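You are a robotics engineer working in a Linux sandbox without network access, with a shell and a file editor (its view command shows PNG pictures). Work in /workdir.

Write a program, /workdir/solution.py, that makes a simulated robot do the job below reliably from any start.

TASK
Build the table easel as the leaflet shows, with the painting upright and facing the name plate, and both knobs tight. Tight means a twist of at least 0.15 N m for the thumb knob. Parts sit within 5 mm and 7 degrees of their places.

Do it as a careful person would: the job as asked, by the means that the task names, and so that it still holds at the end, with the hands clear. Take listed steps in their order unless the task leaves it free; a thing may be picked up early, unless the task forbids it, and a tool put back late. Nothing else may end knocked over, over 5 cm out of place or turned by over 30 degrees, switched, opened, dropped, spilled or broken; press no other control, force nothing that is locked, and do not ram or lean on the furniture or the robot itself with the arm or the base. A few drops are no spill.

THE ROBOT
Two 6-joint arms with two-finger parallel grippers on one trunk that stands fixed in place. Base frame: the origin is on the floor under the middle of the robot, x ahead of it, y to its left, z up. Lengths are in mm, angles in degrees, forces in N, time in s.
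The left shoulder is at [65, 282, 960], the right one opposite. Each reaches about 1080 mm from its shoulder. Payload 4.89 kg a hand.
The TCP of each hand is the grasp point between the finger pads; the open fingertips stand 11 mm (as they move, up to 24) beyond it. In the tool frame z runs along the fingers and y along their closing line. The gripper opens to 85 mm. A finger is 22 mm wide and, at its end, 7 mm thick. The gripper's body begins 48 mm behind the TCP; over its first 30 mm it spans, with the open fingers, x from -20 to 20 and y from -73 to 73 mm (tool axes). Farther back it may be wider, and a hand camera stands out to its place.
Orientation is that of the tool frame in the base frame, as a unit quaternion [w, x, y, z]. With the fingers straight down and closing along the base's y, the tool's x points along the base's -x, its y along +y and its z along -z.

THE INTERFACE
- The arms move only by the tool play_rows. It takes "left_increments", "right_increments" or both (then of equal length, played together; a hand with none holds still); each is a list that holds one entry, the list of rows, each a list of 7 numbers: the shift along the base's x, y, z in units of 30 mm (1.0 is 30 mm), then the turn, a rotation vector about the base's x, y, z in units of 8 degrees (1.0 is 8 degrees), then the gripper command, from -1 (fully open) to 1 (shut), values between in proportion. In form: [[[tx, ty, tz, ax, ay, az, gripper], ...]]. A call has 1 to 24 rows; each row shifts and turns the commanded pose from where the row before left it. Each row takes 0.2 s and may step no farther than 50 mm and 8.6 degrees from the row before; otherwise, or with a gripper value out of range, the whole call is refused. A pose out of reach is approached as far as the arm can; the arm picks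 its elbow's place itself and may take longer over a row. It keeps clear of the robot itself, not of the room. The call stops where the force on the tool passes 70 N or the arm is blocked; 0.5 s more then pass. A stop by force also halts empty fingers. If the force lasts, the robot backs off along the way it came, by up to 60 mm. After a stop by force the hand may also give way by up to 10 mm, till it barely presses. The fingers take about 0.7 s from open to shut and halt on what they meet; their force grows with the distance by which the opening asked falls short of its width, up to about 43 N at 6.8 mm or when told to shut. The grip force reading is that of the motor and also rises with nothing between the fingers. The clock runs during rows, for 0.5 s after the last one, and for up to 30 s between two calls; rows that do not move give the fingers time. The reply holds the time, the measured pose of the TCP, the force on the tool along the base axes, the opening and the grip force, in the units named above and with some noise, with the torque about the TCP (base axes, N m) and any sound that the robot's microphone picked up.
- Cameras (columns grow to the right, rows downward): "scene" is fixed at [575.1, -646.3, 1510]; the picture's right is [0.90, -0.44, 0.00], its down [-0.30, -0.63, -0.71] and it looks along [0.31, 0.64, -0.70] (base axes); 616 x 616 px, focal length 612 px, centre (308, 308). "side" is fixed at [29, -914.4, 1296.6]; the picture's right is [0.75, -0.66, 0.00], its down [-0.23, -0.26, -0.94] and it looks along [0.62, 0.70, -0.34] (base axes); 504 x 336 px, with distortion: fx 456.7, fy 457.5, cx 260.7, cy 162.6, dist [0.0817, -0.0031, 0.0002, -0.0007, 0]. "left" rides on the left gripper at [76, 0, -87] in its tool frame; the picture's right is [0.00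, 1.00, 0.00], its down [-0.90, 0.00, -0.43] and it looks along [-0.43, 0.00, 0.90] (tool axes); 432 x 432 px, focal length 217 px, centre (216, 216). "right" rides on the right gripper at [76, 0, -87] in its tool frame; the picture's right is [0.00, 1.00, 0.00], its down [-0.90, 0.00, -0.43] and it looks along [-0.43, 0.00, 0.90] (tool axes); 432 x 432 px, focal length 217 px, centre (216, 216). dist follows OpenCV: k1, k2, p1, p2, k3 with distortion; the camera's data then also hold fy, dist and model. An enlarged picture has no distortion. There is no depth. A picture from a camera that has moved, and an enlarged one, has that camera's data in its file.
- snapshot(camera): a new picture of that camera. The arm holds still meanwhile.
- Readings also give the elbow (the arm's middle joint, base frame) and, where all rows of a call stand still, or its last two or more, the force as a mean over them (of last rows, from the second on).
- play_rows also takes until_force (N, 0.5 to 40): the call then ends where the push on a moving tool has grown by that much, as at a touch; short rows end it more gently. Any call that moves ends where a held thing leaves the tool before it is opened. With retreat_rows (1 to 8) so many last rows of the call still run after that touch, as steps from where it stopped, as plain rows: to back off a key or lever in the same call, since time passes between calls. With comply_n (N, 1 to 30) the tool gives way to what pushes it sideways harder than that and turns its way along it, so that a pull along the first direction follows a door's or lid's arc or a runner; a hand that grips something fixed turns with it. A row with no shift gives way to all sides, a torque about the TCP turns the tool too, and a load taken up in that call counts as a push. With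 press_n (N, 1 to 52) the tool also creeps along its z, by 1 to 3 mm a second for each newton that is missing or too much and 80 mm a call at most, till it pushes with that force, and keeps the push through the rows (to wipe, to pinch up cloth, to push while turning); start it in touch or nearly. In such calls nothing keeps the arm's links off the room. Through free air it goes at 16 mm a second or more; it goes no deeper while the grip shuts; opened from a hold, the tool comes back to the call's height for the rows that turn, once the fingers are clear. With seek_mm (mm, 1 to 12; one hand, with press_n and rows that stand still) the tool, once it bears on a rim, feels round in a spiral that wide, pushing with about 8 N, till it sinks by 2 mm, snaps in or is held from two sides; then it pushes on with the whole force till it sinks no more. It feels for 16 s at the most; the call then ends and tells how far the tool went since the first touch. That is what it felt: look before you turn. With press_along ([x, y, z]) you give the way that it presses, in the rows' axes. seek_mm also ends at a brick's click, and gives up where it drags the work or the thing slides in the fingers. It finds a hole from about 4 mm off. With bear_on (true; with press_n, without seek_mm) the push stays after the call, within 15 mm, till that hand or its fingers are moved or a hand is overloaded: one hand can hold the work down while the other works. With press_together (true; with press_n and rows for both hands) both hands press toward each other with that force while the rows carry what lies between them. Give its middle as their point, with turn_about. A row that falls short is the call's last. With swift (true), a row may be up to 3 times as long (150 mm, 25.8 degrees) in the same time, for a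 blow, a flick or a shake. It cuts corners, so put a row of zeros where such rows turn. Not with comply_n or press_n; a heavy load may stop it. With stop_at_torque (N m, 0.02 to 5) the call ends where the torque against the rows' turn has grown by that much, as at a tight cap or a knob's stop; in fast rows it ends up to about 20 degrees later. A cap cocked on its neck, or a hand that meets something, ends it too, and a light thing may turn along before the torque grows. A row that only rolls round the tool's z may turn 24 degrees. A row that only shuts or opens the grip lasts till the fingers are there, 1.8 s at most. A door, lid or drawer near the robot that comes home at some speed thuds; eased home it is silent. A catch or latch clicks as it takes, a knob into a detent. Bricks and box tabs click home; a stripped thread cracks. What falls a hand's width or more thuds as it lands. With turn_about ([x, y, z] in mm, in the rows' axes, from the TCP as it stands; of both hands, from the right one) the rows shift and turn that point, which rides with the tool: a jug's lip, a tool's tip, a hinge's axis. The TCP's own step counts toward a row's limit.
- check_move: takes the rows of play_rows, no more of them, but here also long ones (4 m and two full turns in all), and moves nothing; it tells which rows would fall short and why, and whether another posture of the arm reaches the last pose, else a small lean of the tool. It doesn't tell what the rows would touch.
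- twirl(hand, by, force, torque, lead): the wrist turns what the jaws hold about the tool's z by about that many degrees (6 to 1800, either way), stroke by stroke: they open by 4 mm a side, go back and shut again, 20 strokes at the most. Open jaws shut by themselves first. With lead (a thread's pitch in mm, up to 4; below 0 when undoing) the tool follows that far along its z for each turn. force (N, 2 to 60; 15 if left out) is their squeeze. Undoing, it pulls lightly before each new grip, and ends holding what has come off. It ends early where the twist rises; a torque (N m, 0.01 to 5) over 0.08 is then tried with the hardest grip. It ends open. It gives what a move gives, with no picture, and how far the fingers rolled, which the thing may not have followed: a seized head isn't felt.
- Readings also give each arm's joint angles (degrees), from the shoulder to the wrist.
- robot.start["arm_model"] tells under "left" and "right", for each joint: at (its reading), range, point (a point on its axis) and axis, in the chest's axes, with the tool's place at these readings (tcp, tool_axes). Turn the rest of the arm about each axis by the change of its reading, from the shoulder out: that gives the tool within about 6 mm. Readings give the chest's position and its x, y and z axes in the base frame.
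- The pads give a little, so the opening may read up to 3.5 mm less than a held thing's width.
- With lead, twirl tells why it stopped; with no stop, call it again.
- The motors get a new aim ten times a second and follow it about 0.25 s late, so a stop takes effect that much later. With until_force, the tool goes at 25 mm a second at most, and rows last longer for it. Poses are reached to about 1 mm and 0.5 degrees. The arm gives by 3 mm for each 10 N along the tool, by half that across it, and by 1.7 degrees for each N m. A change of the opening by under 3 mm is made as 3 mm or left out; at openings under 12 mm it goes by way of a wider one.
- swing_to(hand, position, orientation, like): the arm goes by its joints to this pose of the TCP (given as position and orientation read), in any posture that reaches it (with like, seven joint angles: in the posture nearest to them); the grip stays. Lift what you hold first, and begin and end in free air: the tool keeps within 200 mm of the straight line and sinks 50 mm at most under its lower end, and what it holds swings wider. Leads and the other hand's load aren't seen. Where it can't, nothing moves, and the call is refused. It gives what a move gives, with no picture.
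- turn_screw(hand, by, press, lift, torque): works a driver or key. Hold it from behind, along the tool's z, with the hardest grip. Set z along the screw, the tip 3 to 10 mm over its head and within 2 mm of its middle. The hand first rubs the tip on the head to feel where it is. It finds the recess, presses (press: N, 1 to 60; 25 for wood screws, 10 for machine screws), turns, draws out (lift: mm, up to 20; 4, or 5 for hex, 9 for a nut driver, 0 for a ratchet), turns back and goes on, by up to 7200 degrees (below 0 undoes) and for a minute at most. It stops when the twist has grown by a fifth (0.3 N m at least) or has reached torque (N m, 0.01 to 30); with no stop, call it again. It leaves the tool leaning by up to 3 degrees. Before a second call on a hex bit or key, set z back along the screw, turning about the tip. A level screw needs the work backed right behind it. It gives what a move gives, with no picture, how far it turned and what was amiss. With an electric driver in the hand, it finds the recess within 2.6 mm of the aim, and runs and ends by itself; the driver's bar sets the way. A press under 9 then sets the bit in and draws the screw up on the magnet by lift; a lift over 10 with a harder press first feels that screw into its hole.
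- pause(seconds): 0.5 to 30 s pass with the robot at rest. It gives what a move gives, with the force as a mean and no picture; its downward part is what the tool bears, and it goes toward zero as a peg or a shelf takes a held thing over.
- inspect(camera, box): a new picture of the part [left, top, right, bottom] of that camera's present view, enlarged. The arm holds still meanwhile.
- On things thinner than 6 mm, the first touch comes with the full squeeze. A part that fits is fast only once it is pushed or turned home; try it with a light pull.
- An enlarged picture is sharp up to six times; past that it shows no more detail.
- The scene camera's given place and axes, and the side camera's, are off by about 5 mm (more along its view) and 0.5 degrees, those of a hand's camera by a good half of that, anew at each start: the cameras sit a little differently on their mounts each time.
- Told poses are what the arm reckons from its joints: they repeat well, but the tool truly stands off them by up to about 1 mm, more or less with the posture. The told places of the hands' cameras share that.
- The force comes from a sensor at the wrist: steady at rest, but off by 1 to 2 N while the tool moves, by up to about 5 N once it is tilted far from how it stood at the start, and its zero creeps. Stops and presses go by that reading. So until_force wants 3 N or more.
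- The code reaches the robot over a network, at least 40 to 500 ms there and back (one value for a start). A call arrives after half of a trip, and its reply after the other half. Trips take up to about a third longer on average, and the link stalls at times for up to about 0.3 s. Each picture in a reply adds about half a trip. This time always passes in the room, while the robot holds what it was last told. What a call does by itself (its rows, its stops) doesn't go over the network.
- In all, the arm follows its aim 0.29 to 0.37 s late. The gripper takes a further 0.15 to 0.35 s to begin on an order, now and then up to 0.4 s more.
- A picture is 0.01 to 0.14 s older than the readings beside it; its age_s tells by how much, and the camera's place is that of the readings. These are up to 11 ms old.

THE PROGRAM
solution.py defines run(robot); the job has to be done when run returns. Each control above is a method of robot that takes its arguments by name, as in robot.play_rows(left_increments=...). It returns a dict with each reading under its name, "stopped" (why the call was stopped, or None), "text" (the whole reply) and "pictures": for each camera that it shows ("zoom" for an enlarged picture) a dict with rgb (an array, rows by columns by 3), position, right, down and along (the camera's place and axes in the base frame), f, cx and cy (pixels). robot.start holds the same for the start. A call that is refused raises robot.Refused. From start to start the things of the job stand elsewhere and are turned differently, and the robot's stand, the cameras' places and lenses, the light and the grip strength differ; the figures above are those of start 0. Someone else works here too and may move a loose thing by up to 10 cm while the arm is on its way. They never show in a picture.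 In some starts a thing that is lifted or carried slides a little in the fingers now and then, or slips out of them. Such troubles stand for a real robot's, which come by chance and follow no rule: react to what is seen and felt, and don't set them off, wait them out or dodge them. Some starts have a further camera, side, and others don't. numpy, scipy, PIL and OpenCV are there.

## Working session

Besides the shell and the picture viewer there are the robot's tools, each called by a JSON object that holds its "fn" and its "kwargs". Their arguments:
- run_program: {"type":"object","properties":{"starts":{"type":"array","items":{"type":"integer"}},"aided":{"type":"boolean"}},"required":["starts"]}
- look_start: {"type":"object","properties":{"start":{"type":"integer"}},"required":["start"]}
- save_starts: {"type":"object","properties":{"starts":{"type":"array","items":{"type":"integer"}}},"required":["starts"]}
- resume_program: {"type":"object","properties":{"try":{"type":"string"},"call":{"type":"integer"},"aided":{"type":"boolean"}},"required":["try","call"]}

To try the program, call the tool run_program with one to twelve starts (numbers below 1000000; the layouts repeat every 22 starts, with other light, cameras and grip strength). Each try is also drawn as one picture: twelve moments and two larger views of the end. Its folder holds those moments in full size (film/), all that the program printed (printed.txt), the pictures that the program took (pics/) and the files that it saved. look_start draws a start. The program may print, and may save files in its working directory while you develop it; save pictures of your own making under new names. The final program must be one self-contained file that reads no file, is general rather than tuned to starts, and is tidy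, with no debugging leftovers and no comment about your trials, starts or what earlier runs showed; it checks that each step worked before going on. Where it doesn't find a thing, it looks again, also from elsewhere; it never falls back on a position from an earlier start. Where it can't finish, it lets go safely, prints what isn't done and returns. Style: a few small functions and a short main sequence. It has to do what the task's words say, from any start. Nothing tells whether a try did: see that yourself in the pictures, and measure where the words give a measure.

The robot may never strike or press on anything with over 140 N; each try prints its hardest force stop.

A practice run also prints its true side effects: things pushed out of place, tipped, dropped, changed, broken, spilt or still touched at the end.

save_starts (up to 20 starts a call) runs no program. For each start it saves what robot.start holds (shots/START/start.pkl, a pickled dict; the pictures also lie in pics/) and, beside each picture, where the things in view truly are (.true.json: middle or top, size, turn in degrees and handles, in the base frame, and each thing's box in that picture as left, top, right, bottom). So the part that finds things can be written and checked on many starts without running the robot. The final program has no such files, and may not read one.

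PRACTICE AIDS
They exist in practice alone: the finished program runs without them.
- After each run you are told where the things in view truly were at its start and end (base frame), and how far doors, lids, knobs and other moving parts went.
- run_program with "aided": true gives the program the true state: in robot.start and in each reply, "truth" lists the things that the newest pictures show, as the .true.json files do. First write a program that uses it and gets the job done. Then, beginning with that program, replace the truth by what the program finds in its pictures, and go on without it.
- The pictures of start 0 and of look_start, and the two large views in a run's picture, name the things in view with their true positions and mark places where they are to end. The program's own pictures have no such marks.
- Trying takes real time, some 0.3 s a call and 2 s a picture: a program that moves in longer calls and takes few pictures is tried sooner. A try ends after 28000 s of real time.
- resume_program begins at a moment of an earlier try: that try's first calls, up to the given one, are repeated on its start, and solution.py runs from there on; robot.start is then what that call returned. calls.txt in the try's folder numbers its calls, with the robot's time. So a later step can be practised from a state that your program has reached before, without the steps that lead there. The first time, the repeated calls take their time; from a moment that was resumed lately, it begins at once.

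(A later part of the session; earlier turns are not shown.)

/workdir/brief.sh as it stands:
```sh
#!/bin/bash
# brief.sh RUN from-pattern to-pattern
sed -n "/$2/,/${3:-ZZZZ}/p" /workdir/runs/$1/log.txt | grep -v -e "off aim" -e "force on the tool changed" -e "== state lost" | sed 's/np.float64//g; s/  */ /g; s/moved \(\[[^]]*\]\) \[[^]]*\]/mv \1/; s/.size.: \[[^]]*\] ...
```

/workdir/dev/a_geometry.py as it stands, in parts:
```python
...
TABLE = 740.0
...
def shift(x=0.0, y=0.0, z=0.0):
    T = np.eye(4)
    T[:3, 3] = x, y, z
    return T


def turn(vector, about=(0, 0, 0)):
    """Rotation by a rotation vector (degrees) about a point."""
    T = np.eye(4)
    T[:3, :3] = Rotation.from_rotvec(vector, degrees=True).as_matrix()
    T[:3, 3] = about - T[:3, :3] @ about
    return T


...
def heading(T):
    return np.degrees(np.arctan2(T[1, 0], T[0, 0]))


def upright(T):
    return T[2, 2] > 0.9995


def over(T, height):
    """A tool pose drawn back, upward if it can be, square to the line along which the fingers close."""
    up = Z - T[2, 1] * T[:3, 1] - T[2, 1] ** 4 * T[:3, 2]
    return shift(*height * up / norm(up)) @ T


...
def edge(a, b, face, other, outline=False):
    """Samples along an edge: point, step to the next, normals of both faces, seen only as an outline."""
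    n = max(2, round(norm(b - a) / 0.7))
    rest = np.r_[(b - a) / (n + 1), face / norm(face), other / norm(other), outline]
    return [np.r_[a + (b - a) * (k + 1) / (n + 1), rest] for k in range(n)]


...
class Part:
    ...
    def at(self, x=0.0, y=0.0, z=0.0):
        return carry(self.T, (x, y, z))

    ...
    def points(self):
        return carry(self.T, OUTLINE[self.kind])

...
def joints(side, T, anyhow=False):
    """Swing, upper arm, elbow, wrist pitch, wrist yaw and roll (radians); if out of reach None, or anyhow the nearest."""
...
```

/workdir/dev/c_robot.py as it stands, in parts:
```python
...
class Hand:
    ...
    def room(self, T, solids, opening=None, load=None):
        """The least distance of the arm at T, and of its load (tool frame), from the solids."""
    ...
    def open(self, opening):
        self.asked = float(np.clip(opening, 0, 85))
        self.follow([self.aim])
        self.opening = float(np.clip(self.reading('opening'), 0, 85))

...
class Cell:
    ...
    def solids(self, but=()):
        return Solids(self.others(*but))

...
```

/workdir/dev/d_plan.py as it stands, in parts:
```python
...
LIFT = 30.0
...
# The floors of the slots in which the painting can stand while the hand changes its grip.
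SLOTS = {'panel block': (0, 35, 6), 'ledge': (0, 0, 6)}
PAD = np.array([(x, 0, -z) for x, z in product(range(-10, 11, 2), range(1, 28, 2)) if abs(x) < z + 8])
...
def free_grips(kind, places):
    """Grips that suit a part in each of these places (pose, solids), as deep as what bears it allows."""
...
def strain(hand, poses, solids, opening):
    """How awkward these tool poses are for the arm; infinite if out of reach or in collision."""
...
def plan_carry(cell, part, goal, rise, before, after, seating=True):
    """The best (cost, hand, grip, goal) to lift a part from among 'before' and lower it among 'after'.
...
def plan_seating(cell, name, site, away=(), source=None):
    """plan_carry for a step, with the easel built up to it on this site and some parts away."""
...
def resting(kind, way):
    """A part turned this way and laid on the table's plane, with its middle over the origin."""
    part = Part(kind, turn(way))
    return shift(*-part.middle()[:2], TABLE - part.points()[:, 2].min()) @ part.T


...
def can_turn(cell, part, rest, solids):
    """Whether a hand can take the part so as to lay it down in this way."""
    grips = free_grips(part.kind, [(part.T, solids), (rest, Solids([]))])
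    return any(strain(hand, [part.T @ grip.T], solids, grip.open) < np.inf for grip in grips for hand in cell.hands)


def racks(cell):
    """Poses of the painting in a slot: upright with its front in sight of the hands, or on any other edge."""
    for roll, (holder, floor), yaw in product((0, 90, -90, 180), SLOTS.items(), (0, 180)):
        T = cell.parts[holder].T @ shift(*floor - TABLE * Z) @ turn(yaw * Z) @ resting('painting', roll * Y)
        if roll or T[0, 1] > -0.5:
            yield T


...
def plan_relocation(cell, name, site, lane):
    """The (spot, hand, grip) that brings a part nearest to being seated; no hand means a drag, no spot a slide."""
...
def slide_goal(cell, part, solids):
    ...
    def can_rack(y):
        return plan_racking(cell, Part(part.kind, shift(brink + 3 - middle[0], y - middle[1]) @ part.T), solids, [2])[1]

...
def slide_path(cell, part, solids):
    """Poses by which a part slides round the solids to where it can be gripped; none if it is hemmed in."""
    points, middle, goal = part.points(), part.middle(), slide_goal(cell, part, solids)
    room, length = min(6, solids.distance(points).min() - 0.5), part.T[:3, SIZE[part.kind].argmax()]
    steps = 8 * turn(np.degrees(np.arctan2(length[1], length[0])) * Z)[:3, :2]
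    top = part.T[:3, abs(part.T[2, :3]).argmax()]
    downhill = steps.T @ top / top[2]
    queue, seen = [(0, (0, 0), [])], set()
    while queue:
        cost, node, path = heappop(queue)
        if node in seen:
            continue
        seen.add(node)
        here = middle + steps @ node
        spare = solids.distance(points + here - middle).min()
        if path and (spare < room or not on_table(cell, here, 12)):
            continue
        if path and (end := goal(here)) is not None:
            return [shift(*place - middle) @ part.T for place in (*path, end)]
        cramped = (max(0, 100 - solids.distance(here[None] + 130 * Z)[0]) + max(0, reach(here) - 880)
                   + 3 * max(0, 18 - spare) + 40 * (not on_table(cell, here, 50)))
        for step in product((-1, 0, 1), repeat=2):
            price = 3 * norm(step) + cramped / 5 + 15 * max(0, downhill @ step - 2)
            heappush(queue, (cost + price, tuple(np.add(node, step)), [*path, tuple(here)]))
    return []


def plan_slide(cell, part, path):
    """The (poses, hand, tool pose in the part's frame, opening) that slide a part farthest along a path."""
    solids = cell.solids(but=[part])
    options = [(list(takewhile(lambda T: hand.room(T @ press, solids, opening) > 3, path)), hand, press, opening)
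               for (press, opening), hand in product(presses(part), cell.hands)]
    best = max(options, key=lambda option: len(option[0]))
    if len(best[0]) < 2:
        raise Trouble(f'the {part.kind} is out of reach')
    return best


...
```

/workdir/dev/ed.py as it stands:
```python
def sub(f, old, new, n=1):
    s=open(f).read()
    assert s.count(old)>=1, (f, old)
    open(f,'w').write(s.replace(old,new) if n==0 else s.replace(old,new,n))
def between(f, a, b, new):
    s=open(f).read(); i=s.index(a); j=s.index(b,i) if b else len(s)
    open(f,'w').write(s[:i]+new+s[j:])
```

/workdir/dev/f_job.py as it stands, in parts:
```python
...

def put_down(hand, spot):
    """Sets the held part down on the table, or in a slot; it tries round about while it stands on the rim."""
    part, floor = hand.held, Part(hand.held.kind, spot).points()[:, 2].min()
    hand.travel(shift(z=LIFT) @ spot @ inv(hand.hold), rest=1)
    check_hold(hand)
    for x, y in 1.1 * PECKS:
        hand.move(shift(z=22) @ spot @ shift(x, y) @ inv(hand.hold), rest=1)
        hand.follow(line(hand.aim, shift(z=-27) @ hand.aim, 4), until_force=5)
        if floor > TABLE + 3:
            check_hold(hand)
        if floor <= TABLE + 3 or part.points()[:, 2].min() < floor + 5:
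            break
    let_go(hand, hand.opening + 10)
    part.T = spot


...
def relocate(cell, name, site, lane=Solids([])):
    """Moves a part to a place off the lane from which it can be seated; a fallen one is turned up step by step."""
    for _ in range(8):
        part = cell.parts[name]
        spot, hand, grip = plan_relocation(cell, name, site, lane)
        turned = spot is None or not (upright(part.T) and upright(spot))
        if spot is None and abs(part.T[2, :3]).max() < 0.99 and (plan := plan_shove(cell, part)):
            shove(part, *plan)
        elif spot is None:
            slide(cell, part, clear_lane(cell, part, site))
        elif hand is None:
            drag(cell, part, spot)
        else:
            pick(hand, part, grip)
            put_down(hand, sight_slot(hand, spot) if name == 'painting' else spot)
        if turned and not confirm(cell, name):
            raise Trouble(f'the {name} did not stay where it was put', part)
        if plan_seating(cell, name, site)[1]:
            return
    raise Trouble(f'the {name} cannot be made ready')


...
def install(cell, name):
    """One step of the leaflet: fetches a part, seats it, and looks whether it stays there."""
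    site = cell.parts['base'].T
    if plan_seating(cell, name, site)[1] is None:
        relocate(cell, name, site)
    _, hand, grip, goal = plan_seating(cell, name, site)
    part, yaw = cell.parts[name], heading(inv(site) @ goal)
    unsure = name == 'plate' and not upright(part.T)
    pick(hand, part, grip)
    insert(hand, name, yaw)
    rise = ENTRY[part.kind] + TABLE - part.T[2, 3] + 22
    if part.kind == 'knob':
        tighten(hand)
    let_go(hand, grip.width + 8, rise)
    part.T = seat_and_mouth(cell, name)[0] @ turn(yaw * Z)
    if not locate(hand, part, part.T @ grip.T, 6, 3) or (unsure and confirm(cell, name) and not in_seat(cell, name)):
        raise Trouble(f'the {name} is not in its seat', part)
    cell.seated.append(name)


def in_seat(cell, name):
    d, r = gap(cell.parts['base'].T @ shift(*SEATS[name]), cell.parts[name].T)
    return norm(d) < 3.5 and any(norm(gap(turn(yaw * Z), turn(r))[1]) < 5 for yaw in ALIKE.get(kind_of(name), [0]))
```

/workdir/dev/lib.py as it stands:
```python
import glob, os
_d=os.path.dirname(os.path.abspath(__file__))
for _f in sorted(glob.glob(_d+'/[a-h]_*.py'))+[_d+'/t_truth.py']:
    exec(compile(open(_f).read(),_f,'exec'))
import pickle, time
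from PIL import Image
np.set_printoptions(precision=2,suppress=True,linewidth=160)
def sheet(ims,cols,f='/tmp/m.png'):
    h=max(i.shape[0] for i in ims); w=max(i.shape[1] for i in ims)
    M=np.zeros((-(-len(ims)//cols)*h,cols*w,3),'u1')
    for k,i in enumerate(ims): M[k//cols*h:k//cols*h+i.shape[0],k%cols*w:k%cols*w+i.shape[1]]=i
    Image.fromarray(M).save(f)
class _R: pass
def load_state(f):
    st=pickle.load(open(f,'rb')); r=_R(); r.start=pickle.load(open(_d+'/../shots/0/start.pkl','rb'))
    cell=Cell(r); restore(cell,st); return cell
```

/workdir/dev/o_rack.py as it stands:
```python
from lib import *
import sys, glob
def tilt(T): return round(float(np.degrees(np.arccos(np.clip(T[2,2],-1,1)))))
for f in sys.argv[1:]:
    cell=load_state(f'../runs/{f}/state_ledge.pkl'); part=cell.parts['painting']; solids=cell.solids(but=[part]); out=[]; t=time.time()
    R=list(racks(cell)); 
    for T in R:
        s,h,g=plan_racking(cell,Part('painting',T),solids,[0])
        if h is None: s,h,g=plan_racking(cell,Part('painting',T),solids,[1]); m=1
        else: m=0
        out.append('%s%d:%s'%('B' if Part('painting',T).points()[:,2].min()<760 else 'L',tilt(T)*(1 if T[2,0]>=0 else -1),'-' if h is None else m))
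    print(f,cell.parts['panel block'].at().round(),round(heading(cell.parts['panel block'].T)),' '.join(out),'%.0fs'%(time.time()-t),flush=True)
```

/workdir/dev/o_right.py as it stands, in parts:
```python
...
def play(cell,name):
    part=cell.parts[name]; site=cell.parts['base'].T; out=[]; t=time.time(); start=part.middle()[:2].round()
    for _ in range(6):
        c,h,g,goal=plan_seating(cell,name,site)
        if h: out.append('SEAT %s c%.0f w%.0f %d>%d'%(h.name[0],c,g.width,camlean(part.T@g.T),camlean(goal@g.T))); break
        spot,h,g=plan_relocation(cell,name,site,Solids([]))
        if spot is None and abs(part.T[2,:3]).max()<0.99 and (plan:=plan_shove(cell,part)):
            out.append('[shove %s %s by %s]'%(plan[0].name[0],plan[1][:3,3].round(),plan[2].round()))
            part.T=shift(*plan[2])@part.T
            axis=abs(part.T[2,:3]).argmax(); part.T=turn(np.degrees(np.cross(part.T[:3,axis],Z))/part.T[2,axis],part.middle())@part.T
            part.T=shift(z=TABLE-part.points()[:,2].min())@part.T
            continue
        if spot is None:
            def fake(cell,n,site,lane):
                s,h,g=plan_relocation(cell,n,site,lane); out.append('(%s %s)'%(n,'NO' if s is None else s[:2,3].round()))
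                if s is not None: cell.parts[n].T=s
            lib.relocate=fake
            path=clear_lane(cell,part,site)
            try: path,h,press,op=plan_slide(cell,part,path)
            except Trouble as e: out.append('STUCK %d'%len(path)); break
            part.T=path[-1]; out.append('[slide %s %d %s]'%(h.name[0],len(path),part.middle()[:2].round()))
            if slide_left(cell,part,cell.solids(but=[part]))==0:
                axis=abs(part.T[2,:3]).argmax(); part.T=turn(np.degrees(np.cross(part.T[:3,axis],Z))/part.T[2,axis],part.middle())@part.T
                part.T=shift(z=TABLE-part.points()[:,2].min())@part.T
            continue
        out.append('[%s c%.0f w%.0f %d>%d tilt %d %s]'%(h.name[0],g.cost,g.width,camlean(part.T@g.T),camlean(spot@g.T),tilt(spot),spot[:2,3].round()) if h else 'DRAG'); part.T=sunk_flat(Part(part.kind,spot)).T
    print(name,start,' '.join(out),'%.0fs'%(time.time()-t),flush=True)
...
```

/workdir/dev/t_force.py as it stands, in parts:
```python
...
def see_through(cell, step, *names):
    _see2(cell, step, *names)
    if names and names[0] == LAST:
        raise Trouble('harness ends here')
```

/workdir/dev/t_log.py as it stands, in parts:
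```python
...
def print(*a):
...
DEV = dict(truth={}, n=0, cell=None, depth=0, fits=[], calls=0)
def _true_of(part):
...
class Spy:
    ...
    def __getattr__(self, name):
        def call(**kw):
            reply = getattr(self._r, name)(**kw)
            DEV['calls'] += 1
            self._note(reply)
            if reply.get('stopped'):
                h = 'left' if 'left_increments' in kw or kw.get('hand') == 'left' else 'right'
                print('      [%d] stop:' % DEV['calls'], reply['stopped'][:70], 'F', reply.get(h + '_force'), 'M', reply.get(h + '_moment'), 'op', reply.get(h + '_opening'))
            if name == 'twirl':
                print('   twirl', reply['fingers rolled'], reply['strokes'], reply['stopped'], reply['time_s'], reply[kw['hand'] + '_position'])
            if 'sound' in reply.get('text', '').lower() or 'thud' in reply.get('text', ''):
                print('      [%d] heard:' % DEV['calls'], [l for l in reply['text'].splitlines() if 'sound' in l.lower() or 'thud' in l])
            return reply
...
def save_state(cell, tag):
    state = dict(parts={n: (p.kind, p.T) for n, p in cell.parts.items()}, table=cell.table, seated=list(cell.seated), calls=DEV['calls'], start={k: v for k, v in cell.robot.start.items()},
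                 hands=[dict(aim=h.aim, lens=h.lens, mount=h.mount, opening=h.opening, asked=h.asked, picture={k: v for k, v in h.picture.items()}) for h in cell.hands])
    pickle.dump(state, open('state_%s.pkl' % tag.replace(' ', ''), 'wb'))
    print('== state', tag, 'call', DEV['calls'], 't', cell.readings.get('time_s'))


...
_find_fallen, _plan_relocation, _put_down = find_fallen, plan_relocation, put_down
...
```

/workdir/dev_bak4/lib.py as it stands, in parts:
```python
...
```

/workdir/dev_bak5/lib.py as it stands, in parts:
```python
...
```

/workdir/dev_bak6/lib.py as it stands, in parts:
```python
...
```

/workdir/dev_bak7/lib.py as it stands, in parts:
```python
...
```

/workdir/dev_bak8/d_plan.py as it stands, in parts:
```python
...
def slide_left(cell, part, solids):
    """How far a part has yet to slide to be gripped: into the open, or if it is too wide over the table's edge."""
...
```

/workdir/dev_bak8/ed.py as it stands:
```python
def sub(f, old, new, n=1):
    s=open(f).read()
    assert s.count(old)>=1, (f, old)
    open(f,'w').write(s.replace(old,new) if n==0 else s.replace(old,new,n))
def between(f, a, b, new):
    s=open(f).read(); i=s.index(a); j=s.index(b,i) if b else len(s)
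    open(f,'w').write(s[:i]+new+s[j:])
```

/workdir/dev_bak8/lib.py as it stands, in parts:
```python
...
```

```bash
cd /workdir/dev; cat > o_rack2.py <<'EOF'
from lib import *
import sys
def tilt(T): return round(float(np.degrees(np.arccos(np.clip(T[2,2],-1,1)))))
cell=load_state(f'../runs/{sys.argv[1]}/state_ledge.pkl'); part=cell.parts['painting']; solids=cell.solids(but=[part])
for n,p in cell.parts.items(): print(n,p.at().round(),round(heading(p.T)),end='; ')
print()
for T in racks(cell):
    if abs(T[2,2])>0.5 and T[2,2]<0: continue
    ok={}
    for g in free_grips('painting',[(T,solids)]):
        W=T@g.T; lean=round(np.degrees(np.arctan2(W[1,2],-W[2,2]))/5)*5
        for h in cell.hands:
            q=joints(h.side,W); s=strain(h,[over(W,z) for z in (0,30)],solids,g.open)
            r='Y' if s<np.inf else 'j' if q is None else 'c'
            ok.setdefault(lean,set()).add(h.name[0]+r)
    print('B' if Part('painting',T).points()[:,2].min()<760 else 'L',tilt(T),round(T[2,0]),' '.join('%d:%s'%(k,''.join(x[0] for x in sorted(v) if x[1]=='Y') or '-'+''.join(sorted(v))) for k,v in sorted(ok.items())))
EOF
python o_rack2.py 028_start128; python o_rack2.py 028_start127
```

```text
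leaflet [1118. -188.  740.] 0; base [783. -19. 740.] -46; ledge [786. -14. 790.] -46; bar [1060.  183.  740.] 80; rail [ 627. -312.  740.] 82; post block [797. 213. 741.] -94; post 1 [848. -76. 746.] -46; post 2 [726.  50. 747.] -46; crest [797. 213. 758.] -94; panel block [ 876. -247.  741.] -68; painting [ 908. -234.  747.] -68; plate [ 843. -260.  748.] -68; collar 1 [850. -75. 770.] 45; collar 2 [728.  53. 770.] 44; knob 1 [ 741. -178.  740.] 0; knob 2 [ 734. -354.  740.] -1; 
B 1 0 -60:-lcljrc -45:r -30:r -15:r 0:r 15:r 30:r 45:r 60:-ljrj 75:-ljrj 90:-ljrj
L 0 0 -90:-lcljrj -70:l -50:lr -35:lr -25:lr -10:lr 0:lr 10:lr 20:r 35:r 50:-ljrj 70:-ljrj 90:-ljrj
B 90 -1 -90:-ljrj -75:-lcljrj -60:-lcljrc -45:r -30:r -15:r 0:r 15:r 30:r 45:-ljrcrj 60:-ljrj 75:-ljrj 90:-ljrj
B 90 -1 -90:-ljrj -75:-lcljrj -60:-lcljrc -45:r -30:r -15:r 0:r 15:r 30:r 45:-ljrcrj 60:-ljrj 75:-ljrj 90:-ljrj
L 90 -1 -90:-lcljrj -70:l -50:lr -35:lr -25:lr -10:lr 0:lr 10:lr 20:r 35:r 50:-ljrj 70:-ljrj 90:-ljrj
L 90 -1 -90:-lcljrj -70:l -50:lr -35:lr -25:lr -10:lr 0:lr 10:lr 20:r 35:r 50:-ljrj 70:-ljrj 90:-ljrj
B 90 1 -90:-ljrj -75:-lcljrj -60:-lcljrc -45:r -30:r -15:r 0:r 15:r 30:r 45:-ljrcrj 60:-ljrj 75:-ljrj 90:-ljrj
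B 90 1 -90:-ljrj -75:-lcljrj -60:-lcljrc -45:r -30:r -15:r 0:r 15:r 30:r 45:-ljrcrj 60:-ljrj 75:-ljrj 90:-ljrj
L 90 1 -90:-lcljrj -70:l -50:lr -35:lr -25:lr -10:lr 0:lr 10:lr 20:r 35:r 50:-ljrj 70:-ljrj 90:-ljrj
L 90 1 -90:-lcljrj -70:l -50:lr -35:lr -25:lr -10:lr 0:lr 10:lr 20:r 35:r 50:-ljrj 70:-ljrj 90:-ljrj
leaflet [1110. -268.  740.] -9; base [702.  39. 740.] -127; ledge [707.  33. 790.] -127; bar [720. 321. 740.] 48; rail [ 689. -305.  740.] 81; post block [906. 307. 740.] 91; post 1 [654. -37. 747.] -127; post 2 [760. 103. 747.] 53; crest [906. 307. 757.] 91; panel block [ 844. -174.  741.] -126; painting [ 872. -195.  747.] -126; plate [ 815. -154.  748.] -126; collar 1 [655. -35. 770.] -37; collar 2 [762. 102. 770.] -38; knob 1 [804. -35. 740.] 1; knob 2 [ 803. -387.  740.] 1; 
B 1 0 -90:-ljrj -70:-ljrj -55:-ljrj -40:-ljrj -25:r -15:r 0:r 10:r 25:r 40:r 55:r 70:-ljrj 90:-ljrj
L 0 0 -90:-ljrj -70:-ljrj -55:l -40:l -25:lr -10:lr 0:lr 10:lr 25:lr 40:lr 55:lr 70:r 90:-ljrcrj
B 90 -1 -90:-ljrj -70:-ljrj -55:-ljrj -40:-ljrj -25:-ljrj -15:r 0:r 10:r 25:r 40:r 55:r 70:r 90:-ljrj
B 90 -1 -90:-ljrj -70:-ljrj -55:-ljrj -40:-ljrj -25:-ljrj -15:r 0:r 10:r 25:r 40:r 55:r 70:r 90:-ljrj
L 90 -1 -90:-ljrj -70:-ljrj -55:l -40:l -25:l -10:lr 0:lr 10:lr 25:lr 40:lr 55:lr 70:r 90:-ljrcrj
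L 90 -1 -90:-ljrj -70:-ljrj -55:l -40:l -25:l -10:lr 0:lr 10:lr 25:lr 40:lr 55:lr 70:r 90:-ljrcrj
B 90 1 -90:-ljrj -70:-ljrj -55:-ljrj -40:-ljrj -25:-ljrj -15:r 0:r 10:r 25:r 40:r 55:r 70:r 90:-ljrj
B 90 1 -90:-ljrj -70:-ljrj -55:-ljrj -40:-ljrj -25:-ljrj -15:r 0:r 10:r 25:r 40:r 55:r 70:r 90:-ljrj
L 90 1 -90:-ljrj -70:-ljrj -55:l -40:l -25:l -10:lr 0:lr 10:lr 25:lr 40:lr 55:lr 70:r 90:-ljrcrj
L 90 1 -90:-ljrj -70:-ljrj -55:l -40:l -25:l -10:lr 0:lr 10:lr 25:lr 40:lr 55:lr 70:r 90:-ljrcrj
```

```bash
cd /workdir/dev; cat > o_rack3.py <<'EOF'
from lib import *
import sys
def tilt(T): return round(float(np.degrees(np.arccos(np.clip(T[2,2],-1,1)))))
cell=load_state(f'../runs/{sys.argv[1]}/state_ledge.pkl'); part=cell.parts['painting']; solids=cell.solids(but=[part])
R=list(racks(cell)); nm=lambda T:'%s%d/%d/%d'%('B' if Part('painting',T).points()[:,2].min()<760 else 'L',tilt(T),round(T[2,0]),np.sign(T[0,1]))
def why(h,W,op):
    q=joints(h.side,W)
    if q is None: return 'j'+str(np.degrees(joints(h.side,W,True)).round().astype(int))
    return 'Y' if strain(h,[over(W,z) for z in (0,30)],solids,op)<np.inf else 'c%.0f'%h.room(W,solids,op)
h=cell.hands[1]
for T in R:
  if round(T[2,0])==int(sys.argv[2]) and nm(T)[0]=='B':
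    for U in R:
      if upright(U) and nm(U)[0]=='B':
        print(nm(T),'->',nm(U))
        for g in free_grips('painting',[(T,solids),(U,solids)]):
            W,V=T@g.T,U@g.T
            if abs(W[2,2]+0.707)<0.05: print('   ',g.T[:3,3].round(),W[:3,2].round(1),'cam',round(W[2,0],1),why(h,W,g.open),'|',V[:3,2].round(1),why(h,V,14))
EOF
python o_rack3.py 028_start128 1;
```

```text
B90/1/1 -> B1/0/1
    [61. -0. 89.] [ 0.3 -0.7 -0.7] cam -0.7 c-15 | [-0.3  0.7 -0.7] j[-10  79  10 -27  37  48]
    [57. -0. 89.] [ 0.3 -0.7 -0.7] cam 0.7 c-8 | [-0.3  0.7 -0.7] j[ -10   79   10  -27   37 -131]
    [40.  0. 88.] [ 0.3 -0.7 -0.7] cam -0.7 c-18 | [-0.3  0.7 -0.7] j[ -9  79  10 -26  37  50]
    [40.  0. 88.] [ 0.3 -0.7 -0.7] cam 0.7 c-13 | [-0.3  0.7 -0.7] j[  -9   79   10  -26   37 -130]
    [79. -0. 89.] [ 0.3 -0.7 -0.7] cam 0.7 c0 | [-0.3  0.7 -0.7] j[ -11   79   10  -28   36 -133]
    [69. -0. 55.] [ 0.3 -0.7 -0.7] cam -0.7 c-1 | [-0.3  0.7 -0.7] j[-10  81  10 -27  37  48]
    [64. -0. 55.] [ 0.3 -0.7 -0.7] cam 0.7 Y | [-0.3  0.7 -0.7] j[ -10   81   10  -27   37 -132]
    [64.  0. 37.] [ 0.3 -0.7 -0.7] cam -0.7 Y | [-0.3  0.7 -0.7] j[-10  82  10 -27  37  48]
    [64.  0. 37.] [ 0.3 -0.7 -0.7] cam 0.7 Y | [-0.3  0.7 -0.7] j[ -10   82   10  -27   37 -132]
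B90/1/-1 -> B1/0/1
    [10.  0. 89.] [-0.3  0.7 -0.7] cam -0.7 j[  -9   80   10  -27   37 -131] | [-0.3  0.7 -0.7] j[ -7  79  10 -25  38  52]
    [10.  0. 89.] [-0.3  0.7 -0.7] cam 0.7 j[ -9  80  10 -27  37  49] | [-0.3  0.7 -0.7] j[  -7   79   10  -25   38 -128]
    [-28.   0.  89.] [-0.3  0.7 -0.7] cam -0.7 j[  -9   82   10  -27   37 -131] | [-0.3  0.7 -0.7] Y
    [-28.   0.  89.] [-0.3  0.7 -0.7] cam 0.7 j[ -9  82  10 -27  37  49] | [-0.3  0.7 -0.7] Y
    [64.  0. 89.] [-0.3  0.7 -0.7] cam -0.7 j[  -9   76   10  -27   37 -131] | [-0.3  0.7 -0.7] j[-10  79  10 -27  37  48]
    [64.  0. 89.] [-0.3  0.7 -0.7] cam 0.7 j[ -9  76  10 -27  37  49] | [-0.3  0.7 -0.7] j[ -10   79   10  -27   37 -132]
    [64.  0. 55.] [-0.3  0.7 -0.7] cam -0.7 j[  -7   76   10  -25   38 -128] | [-0.3  0.7 -0.7] j[-10  81  10 -27  37  48]
    [64.  0. 55.] [-0.3  0.7 -0.7] cam 0.7 j[ -7  76  10 -25  38  52] | [-0.3  0.7 -0.7] j[ -10   81   10  -27   37 -132]
    [64.  0. 37.] [-0.3  0.7 -0.7] cam -0.7 j[  -6   76   10  -25   39 -127] | [-0.3  0.7 -0.7] j[-10  82  10 -27  37  48]
    [64.  0. 37.] [-0.3  0.7 -0.7] cam 0.7 j[ -6  76  10 -25  39  53] | [-0.3  0.7 -0.7] j[ -10   82   10  -27   37 -132]
```

```bash
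cd /workdir/dev; python - <<'EOF'
from ed import *
between('d_plan.py','def racks(cell):','def plan_relocation(','''def racks(cell):
    """Poses of the painting in a slot, upright or on any other edge."""
    return [cell.parts[holder].T @ shift(*floor - TABLE * Z) @ turn(yaw * Z) @ resting('painting', roll * Y)
            for roll, (holder, floor), yaw in product((0, 90, -90, 180), SLOTS.items(), (0, 180))]


def shows_front(T):
    """Whether the hands can see the painting's front, and so tell its top."""
    return T[0, 1] > -0.5 and T[2, 1] < 0.5


def plan_racking(cell, part, solids, moves=(0, 1, 2)):
    """The (spot, hand, grip) that stands the painting in a slot, from where the fewest more moves make it upright."""
    spots = [spot for spot in racks(cell) if shows_front(part.T) or shows_front(spot)]
    for more, spot in product(moves, spots) if can_turn(cell, part, part.T, solids) else ():
        if more or upright(spot):
            _, hand, grip, _ = plan_carry(cell, part, spot, LIFT, solids, solids, seating=False)
            stood = Part('painting', spot)
            if hand and (plan_racking(cell, stood, solids, [more - 1]) if more
                         else plan_seating(cell, 'painting', cell.parts['base'].T, source=stood))[1]:
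                return spot, hand, grip
    return None, None, None


''')
EOF
(timeout 550 python o_rack.py 028_start127 028_start136 > /tmp/r1.txt 2>&1 &) ; timeout 550 python o_rack.py 028_start128 026_start117 > /tmp/r2.txt 2>&1; sleep 20; cat /tmp/r1.txt /tmp/r2.txt
```

```text
028_start127 [ 844. -174.  741.] -126 B-1:0 B1:0 L0:0 L0:0 B-90:0 B-90:1 L-90:0 L-90:1 B90:1 B90:0 L90:1 L90:0 B179:- B-179:- L180:1 L-180:1 41s
028_start136 [ 835. -135.  740.] -62 B1:0 B-1:0 L0:0 L0:0 B-90:1 B-90:1 L-90:0 L-90:0 B90:1 B90:1 L90:0 L90:0 B-179:1 B179:1 L-180:1 L180:1 50s
028_start128 [ 876. -247.  741.] -68 B1:0 B-1:0 L0:0 L0:0 B-90:1 B-90:- L-90:1 L-90:0 B90:1 B90:1 L90:0 L90:1 B-179:- B179:- L-180:- L180:- 84s
026_start117 [ 934. -195.  740.] -117 B0:0 B0:0 L0:0 L0:0 B-90:0 B-90:1 L-90:1 L-90:0 B90:1 B90:0 L90:0 L90:1 B-180:- B180:- L-180:1 L180:1 55s
```

```bash
cd /workdir/dev; python - <<'EOF'
from ed import *
between('d_plan.py','def racks(cell):','def plan_relocation(','''def racks(cell):
    """The painting as it may stand in a slot, upright or on any other edge."""
    return [Part('painting', cell.parts[holder].T @ shift(*floor - TABLE * Z) @ turn(yaw * Z) @ resting('painting', roll * Y))
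            for roll, (holder, floor), yaw in product((0, 90, -90, 180), SLOTS.items(), (0, 180))]


def shows_front(painting):
    """Whether the hands can see the painting's front, and so tell its top."""
    return painting.T[0, 1] > -0.5 and painting.T[2, 1] < 0.5


def plan_racking(cell, part, solids):
    """The first (spot, hand, grip) of the fewest moves into slots that make the painting ready to be seated."""
    spots, queue = racks(cell), [(part, None)] * can_turn(cell, part, part.T, solids)
    for source, first in queue:
        for spot in [spot for spot in spots if shows_front(source) or shows_front(spot)]:
            _, hand, grip, _ = plan_carry(cell, source, spot.T, LIFT, solids, solids, seating=False)
            if hand:
                spots.remove(spot)
                queue.append((spot, first or (spot.T, hand, grip)))
                if upright(spot.T) and plan_seating(cell, 'painting', cell.parts['base'].T, source=spot)[1]:
                    return queue[-1][1]
    return None, None, None


''')
sub('d_plan.py',"@ part.T), solids, [2])[1]","@ part.T), solids)[1]")
s=open('o_right.py').read()
s=s.replace("""            if slide_left(cell,part,cell.solids(but=[part]))==0:""","""            if len(path)==full:""").replace("            try: path,h,press","            full=len(path)\n            try: path,h,press").replace("for _ in range(6):","for _ in range(8):")
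open('o_right.py','w').write(s)
EOF
(timeout 570 python o_right.py 1 028_start127:painting 028_start135:painting 028_start132:painting > /tmp/r1.txt 2>&1 &) ; timeout 550 python o_right.py 1 028_start128:painting 026_start117:painting 026_start121:painting > /tmp/r2.txt 2>&1; sleep 15; cat /tmp/r1.txt /tmp/r2.txt
```

```text
painting [922. -22.] [slide r 11 [903.  55.]] [slide l 18 [1011.  182.]] [slide l 82 [605. 450.]] [r c25 w6 90>30 tilt 90 [ 898. -157.]] [r c14 w6 60>-30 tilt 1 [ 872. -195.]] SEAT r c2 w6 -1>0 28s
painting [ 886. -311.] (rail [ 675. -175.]) (knob 2 [ 800. -500.]) [slide r 32 [ 606. -390.]] [l c26 w6 -90>0 tilt 180 [707.  33.]] [r c20 w6 75>-15 tilt 90 [ 898. -157.]] [r c14 w6 60>-30 tilt 1 [ 872. -195.]] SEAT r c2 w6 -1>0 32s
painting [928.  46.] [slide l 30 [1033.  293.]] [slide l 63 [607. 450.]] [r c26 w6 90>15 tilt 90 [ 898. -157.]] [r c14 w6 60>-30 tilt 1 [ 872. -195.]] SEAT r c0 w6 1>0 51s
painting [840. -16.] (bar [725. 350.]) [slide l 61 [606. 270.]] [r c26 w6 -90>15 tilt 1 [ 872. -195.]] SEAT r c0 w6 1>0 4s
painting [803.  -3.] [slide l 48 [636. 270.]] [r c26 w6 -90>15 tilt 90 [ 895. -144.]] [r c14 w6 60>-30 tilt 0 [ 895. -189.]] SEAT r c1 w6 0>0 14s
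painting [832.  -5.] STUCK 0 35s
painting [844.  84.] [slide l 37 [641. 270.]] [r c28 w6 90>-60 tilt 0 [ 895. -189.]] SEAT r c1 w6 0>0 15s
painting [850.   4.] STUCK 0 29s
painting [942. -63.] (rail [ 800. -450.]) (knob 1 [ 625. -175.]) [slide r 63 [ 601. -300.]] [l c25 w6 90>30 tilt 179 [ 788. -149.]] [r c16 w6 60>-30 tilt 90 [ 806. -108.]] [r c14 w6 60>-30 tilt 1 [ 789. -150.]] SEAT r c1 w6 1>0 27s
painting [ 933. -146.] (rail [ 825. -425.]) [slide r 47 [ 606. -330.]] [l c29 w6 -90>-60 tilt 90 [ 806. -108.]] [r c14 w6 60>-30 tilt 1 [ 789. -150.]] SEAT r c1 w6 1>0 14s
painting [ 916. -157.] (rail [ 800. -400.]) [slide r 48 [ 602. -300.]] [l c26 w6 90>-45 tilt 1 [ 789. -150.]] SEAT r c1 w6 1>0 5s
painting [889. -47.] (rail [ 875. -425.]) [slide r 5 [919. -60.]] [slide r 56 [ 606. -390.]] [l c26 w6 90>30 tilt 90 [ 806. -108.]] [r c14 w6 60>-30 tilt 1 [ 789. -150.]] SEAT r c1 w6 1>0 29s
painting [ 728. -280.] [slide r 10 [ 644. -303.]] [slide l 5 [ 606. -300.]] [l c25 w6 -90>0 tilt 90 [818. -45.]] [l c21 w6 75>-15 tilt 0 [786. -14.]] SEAT r c1 w6 0>0 23s
painting [ 714. -142.] (rail [ 625. -375.]) [slide l 15 [ 601. -150.]] [l c26 w6 90>15 tilt 0 [786. -14.]] SEAT l c0 w6 0>0 4s
painting [ 726. -286.] (rail [ 725. -425.]) [slide r 15 [ 604. -300.]] [l c25 w6 -90>15 tilt 90 [818. -45.]] [l c21 w6 75>-15 tilt 0 [786. -14.]] SEAT l c0 w6 0>0 29s
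painting [ 750. -329.] (rail [ 725. -450.]) [slide r 19 [ 600. -330.]] [l c25 w6 -90>-15 tilt 0 [786. -14.]] SEAT l c0 w6 0>0 5s
painting [915. 103.] STUCK 0 1s
painting [933.  23.] [slide l 108 [601. 420.]] [r c25 w6 90>15 tilt 180 [792.  45.]] [l c17 w6 -45>45 tilt 90 [776.  87.]] [r c15 w6 -45>45 tilt 0 [ 965. -211.]] SEAT r c3 w6 15>15 58s
painting [923. 140.] [slide l 96 [604. 420.]] [r c29 w6 90>60 tilt 90 [ 945. -251.]] [r c14 w6 30>30 tilt 90 [776.  87.]] [r c15 w6 -45>45 tilt 0 [ 965. -211.]] SEAT r c5 w6 15>15 55s
painting [ 798. -159.] [slide r 34 [603.   0.]] [l c29 w6 90>60 tilt 90 [776.  87.]] [r c15 w6 -45>45 tilt 0 [ 965. -211.]] SEAT r c5 w6 15>15 30s
painting [939.  53.] STUCK 0 17s
painting [ 961. -336.] [slide r 49 [ 602. -390.]] [l c25 w6 -90>-30 tilt 180 [718. -51.]] [r c25 w6 90>0 tilt 90 [ 930. -176.]] [r c14 w6 -60>30 tilt 0 [ 920. -220.]] SEAT r c1 w6 0>0 42s
painting [894.  54.] STUCK 0 18s
painting [942. -48.] [slide l 48 [606. 150.]] [r c26 w6 -90>-15 tilt 90 [ 930. -176.]] [r c14 w6 -60>30 tilt 0 [ 920. -220.]] SEAT r c2 w6 0>0 28s
```

```bash
cd /workdir/dev; python - <<'EOF'
from ed import *
sub('d_plan.py',"room, length = min(6, solids","room, length = min(2, solids")
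sub('t_log.py',"""def plan_slide(cell, part, path):
    t0""","""def put_down(hand, spot):
    _put_down(hand, spot)
    t = _true_of(hand.cell.parts['painting'])
    print('  put down; painting true', t and (t['centre'], t.get('tilt'), t['foot_top_z']))


def plan_slide(cell, part, path):
    t0""")
EOF
cat > t_x.py <<'EOF'

CHANCE, LAST = {}, 'painting'
RESUME = '028_start127/state_reloc75.pkl'


def job(cell):
    see_through(cell, install, 'painting')
EOF
./build.sh t_truth.py t_log.py t_force.py t_resume.py t_x.py; grep "== state reloc75" ../runs/028_start127/log.txt; python o_right.py 1 028_start127:painting:reloc75 028_start127:painting:reloc73 028_start130:painting:reloc48 028_start135:painting:reloc72 028_start137:painting:reloc62
```

```text
2210 ../solution.py
== state reloc75 call 474 t 1762.0
== state reloc75 call 474 t 1762.0
painting [744. -96.] (rail [ 700. -350.]) [slide r 21 [ 606. -180.]] [l c25 w6 90>-15 tilt 0 [708.  35.]] SEAT r c0 w6 0>0 5s
painting [772. -59.] [shove l [819.  10. 781.] by [-16. -19.   0.]] [slide r 22 [ 606. -150.]] [l c25 w6 90>-15 tilt 0 [708.  35.]] SEAT r c0 w6 0>0 5s
painting [ 821. -178.] [slide r 37 [ 883. -454.]] (rail [ 725. -575.]) [slide r 31 [ 606. -420.]] [l c29 w6 -90>-60 tilt 90 [745.  24.]] [r c15 w6 45>-45 tilt 1 [ 829. -260.]] SEAT r c1 w6 -1>0 13s
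painting [689.  44.] [l c16 w6 -30>60 tilt 90 [ 895. -144.]] [r c14 w6 60>-30 tilt 0 [ 895. -189.]] SEAT r c1 w6 0>0 6s
painting [ 900. -193.] [slide r 26 [ 918. -395.]] [slide r 42 [ 600. -480.]] [l c26 w6 90>30 tilt 90 [746.  44.]] [r c17 w6 -60>30 tilt 1 [ 887. -221.]] SEAT r c1 w6 1>0 24s
```

{"fn": "resume_program", "kwargs": {"try": "028_start127", "call": 474, "aided": true}}

```text
start 127: the program ran to its end; ended at 2021 s after 107 calls; force stops 0; side effects: none; picture: runs/032_start127/film.png
truly, at the start (base frame, mm): easel base middle [930.0, 90.0, 755.0], turned 174.0 degrees; easel post middle [904.0, 361.0, 839.0], turned -89.0 degrees; collar middle [875.0, -12.0, 750.0], turned 117.0 degrees; easel post middle [906.0, 252.0, 839.0], turned -89.0 degrees; collar middle [652.0, 183.0, 750.0], turned -92.0 degrees; easel ledge middle [688.0, -4.0, 749.0], turned -93.0 degrees; panel painting middle [871.0, -195.0, 791.0], turned -126.0 degrees; clamp bar middle [720.0, 321.0, 748.0], turned -132.0 degrees; top rail middle [687.0, -305.0, 746.0], turned 81.0 degrees; sun crest middle [905.0, 307.0, 787.0], turned -89.0 degrees; stamped name plate middle [814.0, -154.0, 765.0], turned -126.0 degrees; thumb knob middle [803.0, -35.0, 750.0], turned -143.0 degrees; thumb knob middle [802.0, -387.0, 750.0], turned 57.0 degrees; panel block middle [843.0, -174.0, 749.0], turned -126.0 degrees; post block middle [905.0, 307.0, 753.0], turned -89.0 degrees
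truly, at the end (base frame, mm): easel base middle [702.0, 39.0, 755.0], turned -127.0 degrees; easel post middle [654.0, -36.0, 839.0], turned 53.0 degrees; collar middle [760.0, 104.0, 780.0], turned 53.0 degrees; easel post middle [761.0, 104.0, 839.0], turned -127.0 degrees; collar middle [655.0, -36.0, 780.0], turned -127.0 degrees; easel ledge middle [708.0, 33.0, 799.0], turned 53.0 degrees; panel painting middle [709.0, 34.0, 841.0], turned -127.0 degrees; clamp bar middle [720.0, 321.0, 748.0], turned -132.0 degrees; top rail middle [700.0, -350.0, 746.0], turned 60.0 degrees; sun crest middle [905.0, 307.0, 787.0], turned -89.0 degrees; stamped name plate middle [814.0, -154.0, 765.0], turned -126.0 degrees; thumb knob middle [797.0, -37.0, 752.0], turned -153.0 degrees; thumb knob middle [802.0, -387.0, 750.0], turned 57.0 degrees; panel block middle [843.0, -174.0, 749.0], turned -126.0 degrees; post block middle [905.0, 307.0, 753.0], turned -89.0 degrees
```

```bash
/workdir/brief.sh 032_start127 "relocate"; grep "off aim" /workdir/runs/032_start127/log.txt | cut -c1-150 | head -20
```

```text
 relocate painting tilt 90 -> slide cpu 1
== state reloc0 call 475 t 1764.0
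 relocate rail tilt 0 -> (0, array([ 700., -350., 740.])) cpu 0
 pick rail right lean 0 w 26 cost 0.0 at [ 688.32 -305.43 740.09] 81
 fit#1 [478] t=1774 locate rail q=0.90 mv [-1.26 1.93 -0.22] err [ 0.05 1.48 -0.13] yaw 81.4/81.0 z[740.0, 752.0]
 fit#2 [480] t=1776 take rail q=0.93 mv [-0.29 0.35 -0.28] err [-0.24 1.82 -0.41] yaw 81.5/81.0 z[740.0, 752.0]
 fit#3 [486] t=1787 check_hold rail q=0.84 mv [-0.12 -0.23 0.14] err [-0.66 0.4 0.28] yaw 59.9/60.0 z[769.0, 783.0]
 put down; painting true ([743.0, -96.0, 743.0], 90, [740.0, 746.0])
 slide painting right 21 steps [744. -96. 743.] -> [ 606. -180. 743.] turn [0. 0. 0.] cpu 1
 fit#4 [492] t=1800 locate painting q=0.98 mv [-3.05 1.93 0.27] err [-2.49 1.94 -0.28] yaw -131.6/-132.0 z[740.0, 746.0]
 fit#5 [497] t=1810 slide painting q=0.89 mv [1.69 0.31 0.2 ] err [-1.23 1.16 0.42] yaw -131.7/-132.0 z[740.0, 746.0]
 fit#6 [502] t=1819 slide painting q=0.95 mv [ 1.39 0.28 -0.01] err [-1.04 1.09 0.5 ] yaw -131.6/-132.0 z[740.0, 746.0]
 fit#7 [507] t=1828 slide painting q=0.94 mv [ 0.32 0.45 -0.11] err [-0.9 1.27 0.33] yaw -131.3/-131.0 z[740.0, 746.0]
 fit#8 [512] t=1836 slide painting q=0.92 mv [-0.61 0.17 0.11] err [-1.72 1.1 0.46] yaw -131.2/-131.0 z[740.0, 746.0]
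 find#9 [525] near painting at [ 605. -180.] -> tilt 90 q 0.86 err [ 0.4 -0.1 0. ] true ([607.0, -181.0, 743.0], 90, 740.0) cpu 26
== state reloc9 call 525 t 1865.3
 relocate painting tilt 90 -> (0, array([708., 35., 796.])) cpu 2
 pick painting left lean 90 w 6 cost 25.4 at [ 641.18 -210.75 743. ] -131
 fit#10 [529] t=1903 locate painting q=0.89 mv [-3.52 1.61 -0.17] err [-3.26 1.43 -0.08] yaw -131.1/-131.0 z[740.0, 746.0]
 fit#11 [531] t=1906 take painting q=0.97 mv [ 3.82 -2.72 -0.22] err [ 0.73 -1.1 -0.56] yaw -131.4/-131.0 z[740.0, 746.0]
 fit#12 [538] t=1919 sight_bearer ledge q=0.92 mv [-0.49 -1.46 -0.23] err [-0.84 -0.83 -0.23] yaw -127.3/53.0 z[790.0, 808.0]
 fit#13 [540] t=1923 check_hold painting q=0.87 mv [ 0.07 -0.01 0.31] err [-0.84 -2.01 -2.18] yaw -127.5/-127.0 z[826.0, 917.0]
 fit#14 [543] t=1928 check_hold painting q=0.93 mv [0.33 0.67 1.36] err [-1.4 -2.07 1.85] yaw -127.4/-127.0 z[796.0, 889.0]
 put down; painting true ([708.0, 34.0, 841.0], 0, [796.0, 886.0])
 find#15 [555] near painting at [707. 33.] -> tilt 0 q 0.64 err [ 1.1 -0.8 3.6] true ([708.0, 34.0, 841.0], 0, 796.0) cpu 23
 pick painting right lean 0 w 6 cost 0.0 at [709.05 33.23 799.61] -127
 fit#16 [558] t=1986 locate painting q=0.90 mv [-2.5 -0.47 -0.06] err [-1.47 -1.24 3.55] yaw -127.4/-127.0 z[796.0, 886.0]
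 fit#17 [560] t=1989 take painting q=0.90 mv [-0.49 -0.58 -0.14] err [-1.98 -1.82 3.41] yaw -127.3/-127.0 z[796.0, 886.0]
 fit#18 [567] t=1999 sight_bearer ledge q=0.91 mv [ 0.81 1.62 -0.41] err [-0.01 0.8 -0.41] yaw -127.3/53.0 z[790.0, 808.0]
 fit#19 [568] t=1999 check_hold painting q=0.91 mv [-0.11 0.11 0.01] err [ 0.72 2.3 -0.85] yaw -127.3/-127.0 z[826.0, 916.0]
  pecks 7.6
 fit#20 [573] t=2008 check_hold painting q=0.99 mv [ 0.02 -0.01 -0.02] err [-0.16 0.56 0.64] yaw -127.3/-127.0 z[800.0, 901.0]
 shortfall 15.2
  pecks 0.6
 fit#21 [577] t=2015 check_hold painting q=0.99 mv [-0.22 0.08 0.04] err [-0.16 0.77 0.98] yaw -127.3/-127.0 z[796.0, 886.0]
 shortfall 1.1
 fit#22 [581] t=2021 locate painting q=1.00 mv [0.7 0.73 0.01] err [-0.33 1.57 0.01] yaw -127.2/-127.0 z[796.0, 886.0]
== state painting call 581 t 2020.6
TROUBLE harness ends here
      [496] off aim [-1.  -0.6 -2.3] [-0.21  0.08 -0.  ] rest 1 {} F [-0.3, 0.9, 1.0]
      [498] off aim [-0.53 -0.05 -2.31] [-0.29  0.1   0.02] rest 1 {} F [-0.1, 0.4, 0.8]
      [501] off aim [-1.  -0.4 -1.8] [-0.07  0.15  0.11] rest 1 {} F [-0.5, 0.0, 0.7]
      [503] off aim [-1.07  0.02 -1.59] [0.12 0.03 0.29] rest 1 {} F [-1.1, 0.5, 1.3]
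      [504] off aim [-0.87  0.22  0.  ] [0.16 0.14 0.4 ] rest 0 {'until_force': 4} F [0.0, 0.9, 2.6]
      [506] off aim [-0.6 -0.6 -1.9] [ 0.11 -0.04 -0.11] rest 1 {} F [-1.0, 0.5, 0.6]
      [508] off aim [-0.11 -0.1  -1.72] [ 0.36 -0.01  0.08] rest 1 {} F [-0.1, 0.4, 1.1]
      [511] off aim [ 0.2 -0.7 -1.7] [ 0.11 -0.04 -0.11] rest 1 {} F [-0.2, 0.7, 0.6]
      [514] off aim [-0.13 -0.23 -1.86] [ 0.23  0.   -0.11] rest 2 {} F [-0.5, 0.7, 0.6]
      [518] off aim [ 1.27  0.27 -0.06] [ 0.07 -0.65 -0.34] rest 2 {} F [1.5, -0.7, 0.1]
      [519] off aim [-0.43 -0.13 -0.46] [ 0.14  0.51 -0.09] rest 2 {} F [1.3, -1.2, 0.0]
      [521] off aim [ 0.17 -0.13 -0.06] [0.11 0.46 0.  ] rest 2 {} F [0.9, -1.1, 0.0]
      [530] off aim [-0.04 -0.27 -0.46] [ 0.01 -0.14 -0.48] rest 2 {} F [-0.3, 2.8, 0.7]
      [541] off aim [ 0.07  0.58 -0.3 ] [-0.42  0.26 -0.15] rest 1 {} F [0.5, 0.7, 0.5]
      [542] off aim [ 0.07 -0.12  0.  ] [-0.42  0.26 -0.15] rest 0 {'until_force': 5} F [0.6, 0.1, 2.1]
      [546] off aim [ 0.04 -0.34  0.18] [ 0.14  0.4  -0.09] rest 2 {} F [1.1, -1.1, -0.1]
      [554] off aim [-0.36  0.56 -0.02] [0.42 0.22 0.23] rest 2 {} F [0.9, 0.7, 0.8]
      [575] off aim [ 0.29 -0.71  0.07] [0.36 0.36 0.04] rest 2 {} F [-0.9, -0.1, 0.6]
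```

```bash
cd /workdir/dev; python - <<'EOF'
from ed import *
sub('d_plan.py',"SLOTS = {'panel block': (0, 35, 6), 'ledge': (0, 0, 6)}","SLOTS = {'ledge': (0, 0, 6), 'panel block': (0, 35, 6)}")
sub('f_job.py',"""        relocate(cell, name, site)
    _, hand, grip, goal""","""        relocate(cell, name, site)
        if in_seat(cell, name):
            return cell.seated.append(name)
    _, hand, grip, goal""")
sub('t_log.py',"""        def call(**kw):
""","""        def call(**kw):
            if _time.time() - DEV.setdefault('t0', _time.time()) > globals().get('LIMIT', 1e9):
                raise SystemError('time limit of the harness')
""")
sub('t_log.py',"""    print('== state', tag, 'call', DEV['calls'], 't', cell.readings.get('time_s'))""","""    print('== state', tag, 'call', DEV['calls'], 't', cell.readings.get('time_s'), 'real %.0f' % ((_time.time() - DEV.get('t0', 0)) / 60))""")
EOF
cat > t_x.py <<'EOF'

CHANCE, LAST, LIMIT = [{'painting': 1, 'bar': 1}, {'painting': 1, 'bar': 1}, {'bar': 1}], 'bar', 80 * 60
EOF
./build.sh t_truth.py t_log.py t_job.py t_force.py t_x.py; python o_right.py 2 028_start128:bar 028_start133:bar 2>&1 | cut -c1-220
```

```text
2213 ../solution.py
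bar [973. 117.] [l c13 w16 15>42 tilt 50 [956. 194.]] SEAT l c3 w28 15>15 1s
bar [968. 212.] [l c13 w16 30>48 tilt 50 [956. 194.]] SEAT l c3 w28 15>15 1s
bar [921. 154.] [r c17 w28 -30>60 tilt 90 [900. 122.]] [l c17 w28 60>-30 tilt 0 [900. 125.]] SEAT l c1 w28 0>0 2s
bar [1006.  157.] [l c15 w28 45>-45 tilt 90 [900. 138.]] [r c16 w28 60>-30 tilt 0 [900. 150.]] SEAT l c1 w28 0>0 7s
bar [934. 226.] [l c12 w28 10>30 tilt 0 [925. 225.]] SEAT l c1 w28 0>0 0s
bar [979. 102.] [l c12 w28 35>15 tilt 0 [950. 125.]] SEAT l c2 w28 15>15 0s
bar [769. 536.] [l c12 w16 0>40 tilt 50 [780. 544.]] SEAT l c0 w28 0>0 1s
bar [707. 442.] [l c12 w16 0>-40 tilt 50 [726. 430.]] SEAT l c0 w28 0>0 1s
bar [685. 352.] [l c14 w28 45>-45 tilt 90 [654. 364.]] [l c14 w28 -45>45 tilt 0 [675. 375.]] SEAT l c0 w28 0>0 2s
bar [836. 226.] [l c14 w28 45>-45 tilt 90 [834. 184.]] [l c16 w28 30>-60 tilt 0 [675. 350.]] SEAT l c0 w28 0>0 2s
bar [793. 295.] [l c12 w28 20>0 tilt 0 [725. 375.]] SEAT l c0 w28 0>0 1s
bar [673. 505.] [l c12 w28 20>0 tilt 0 [675. 500.]] SEAT l c0 w28 0>0 0s
```

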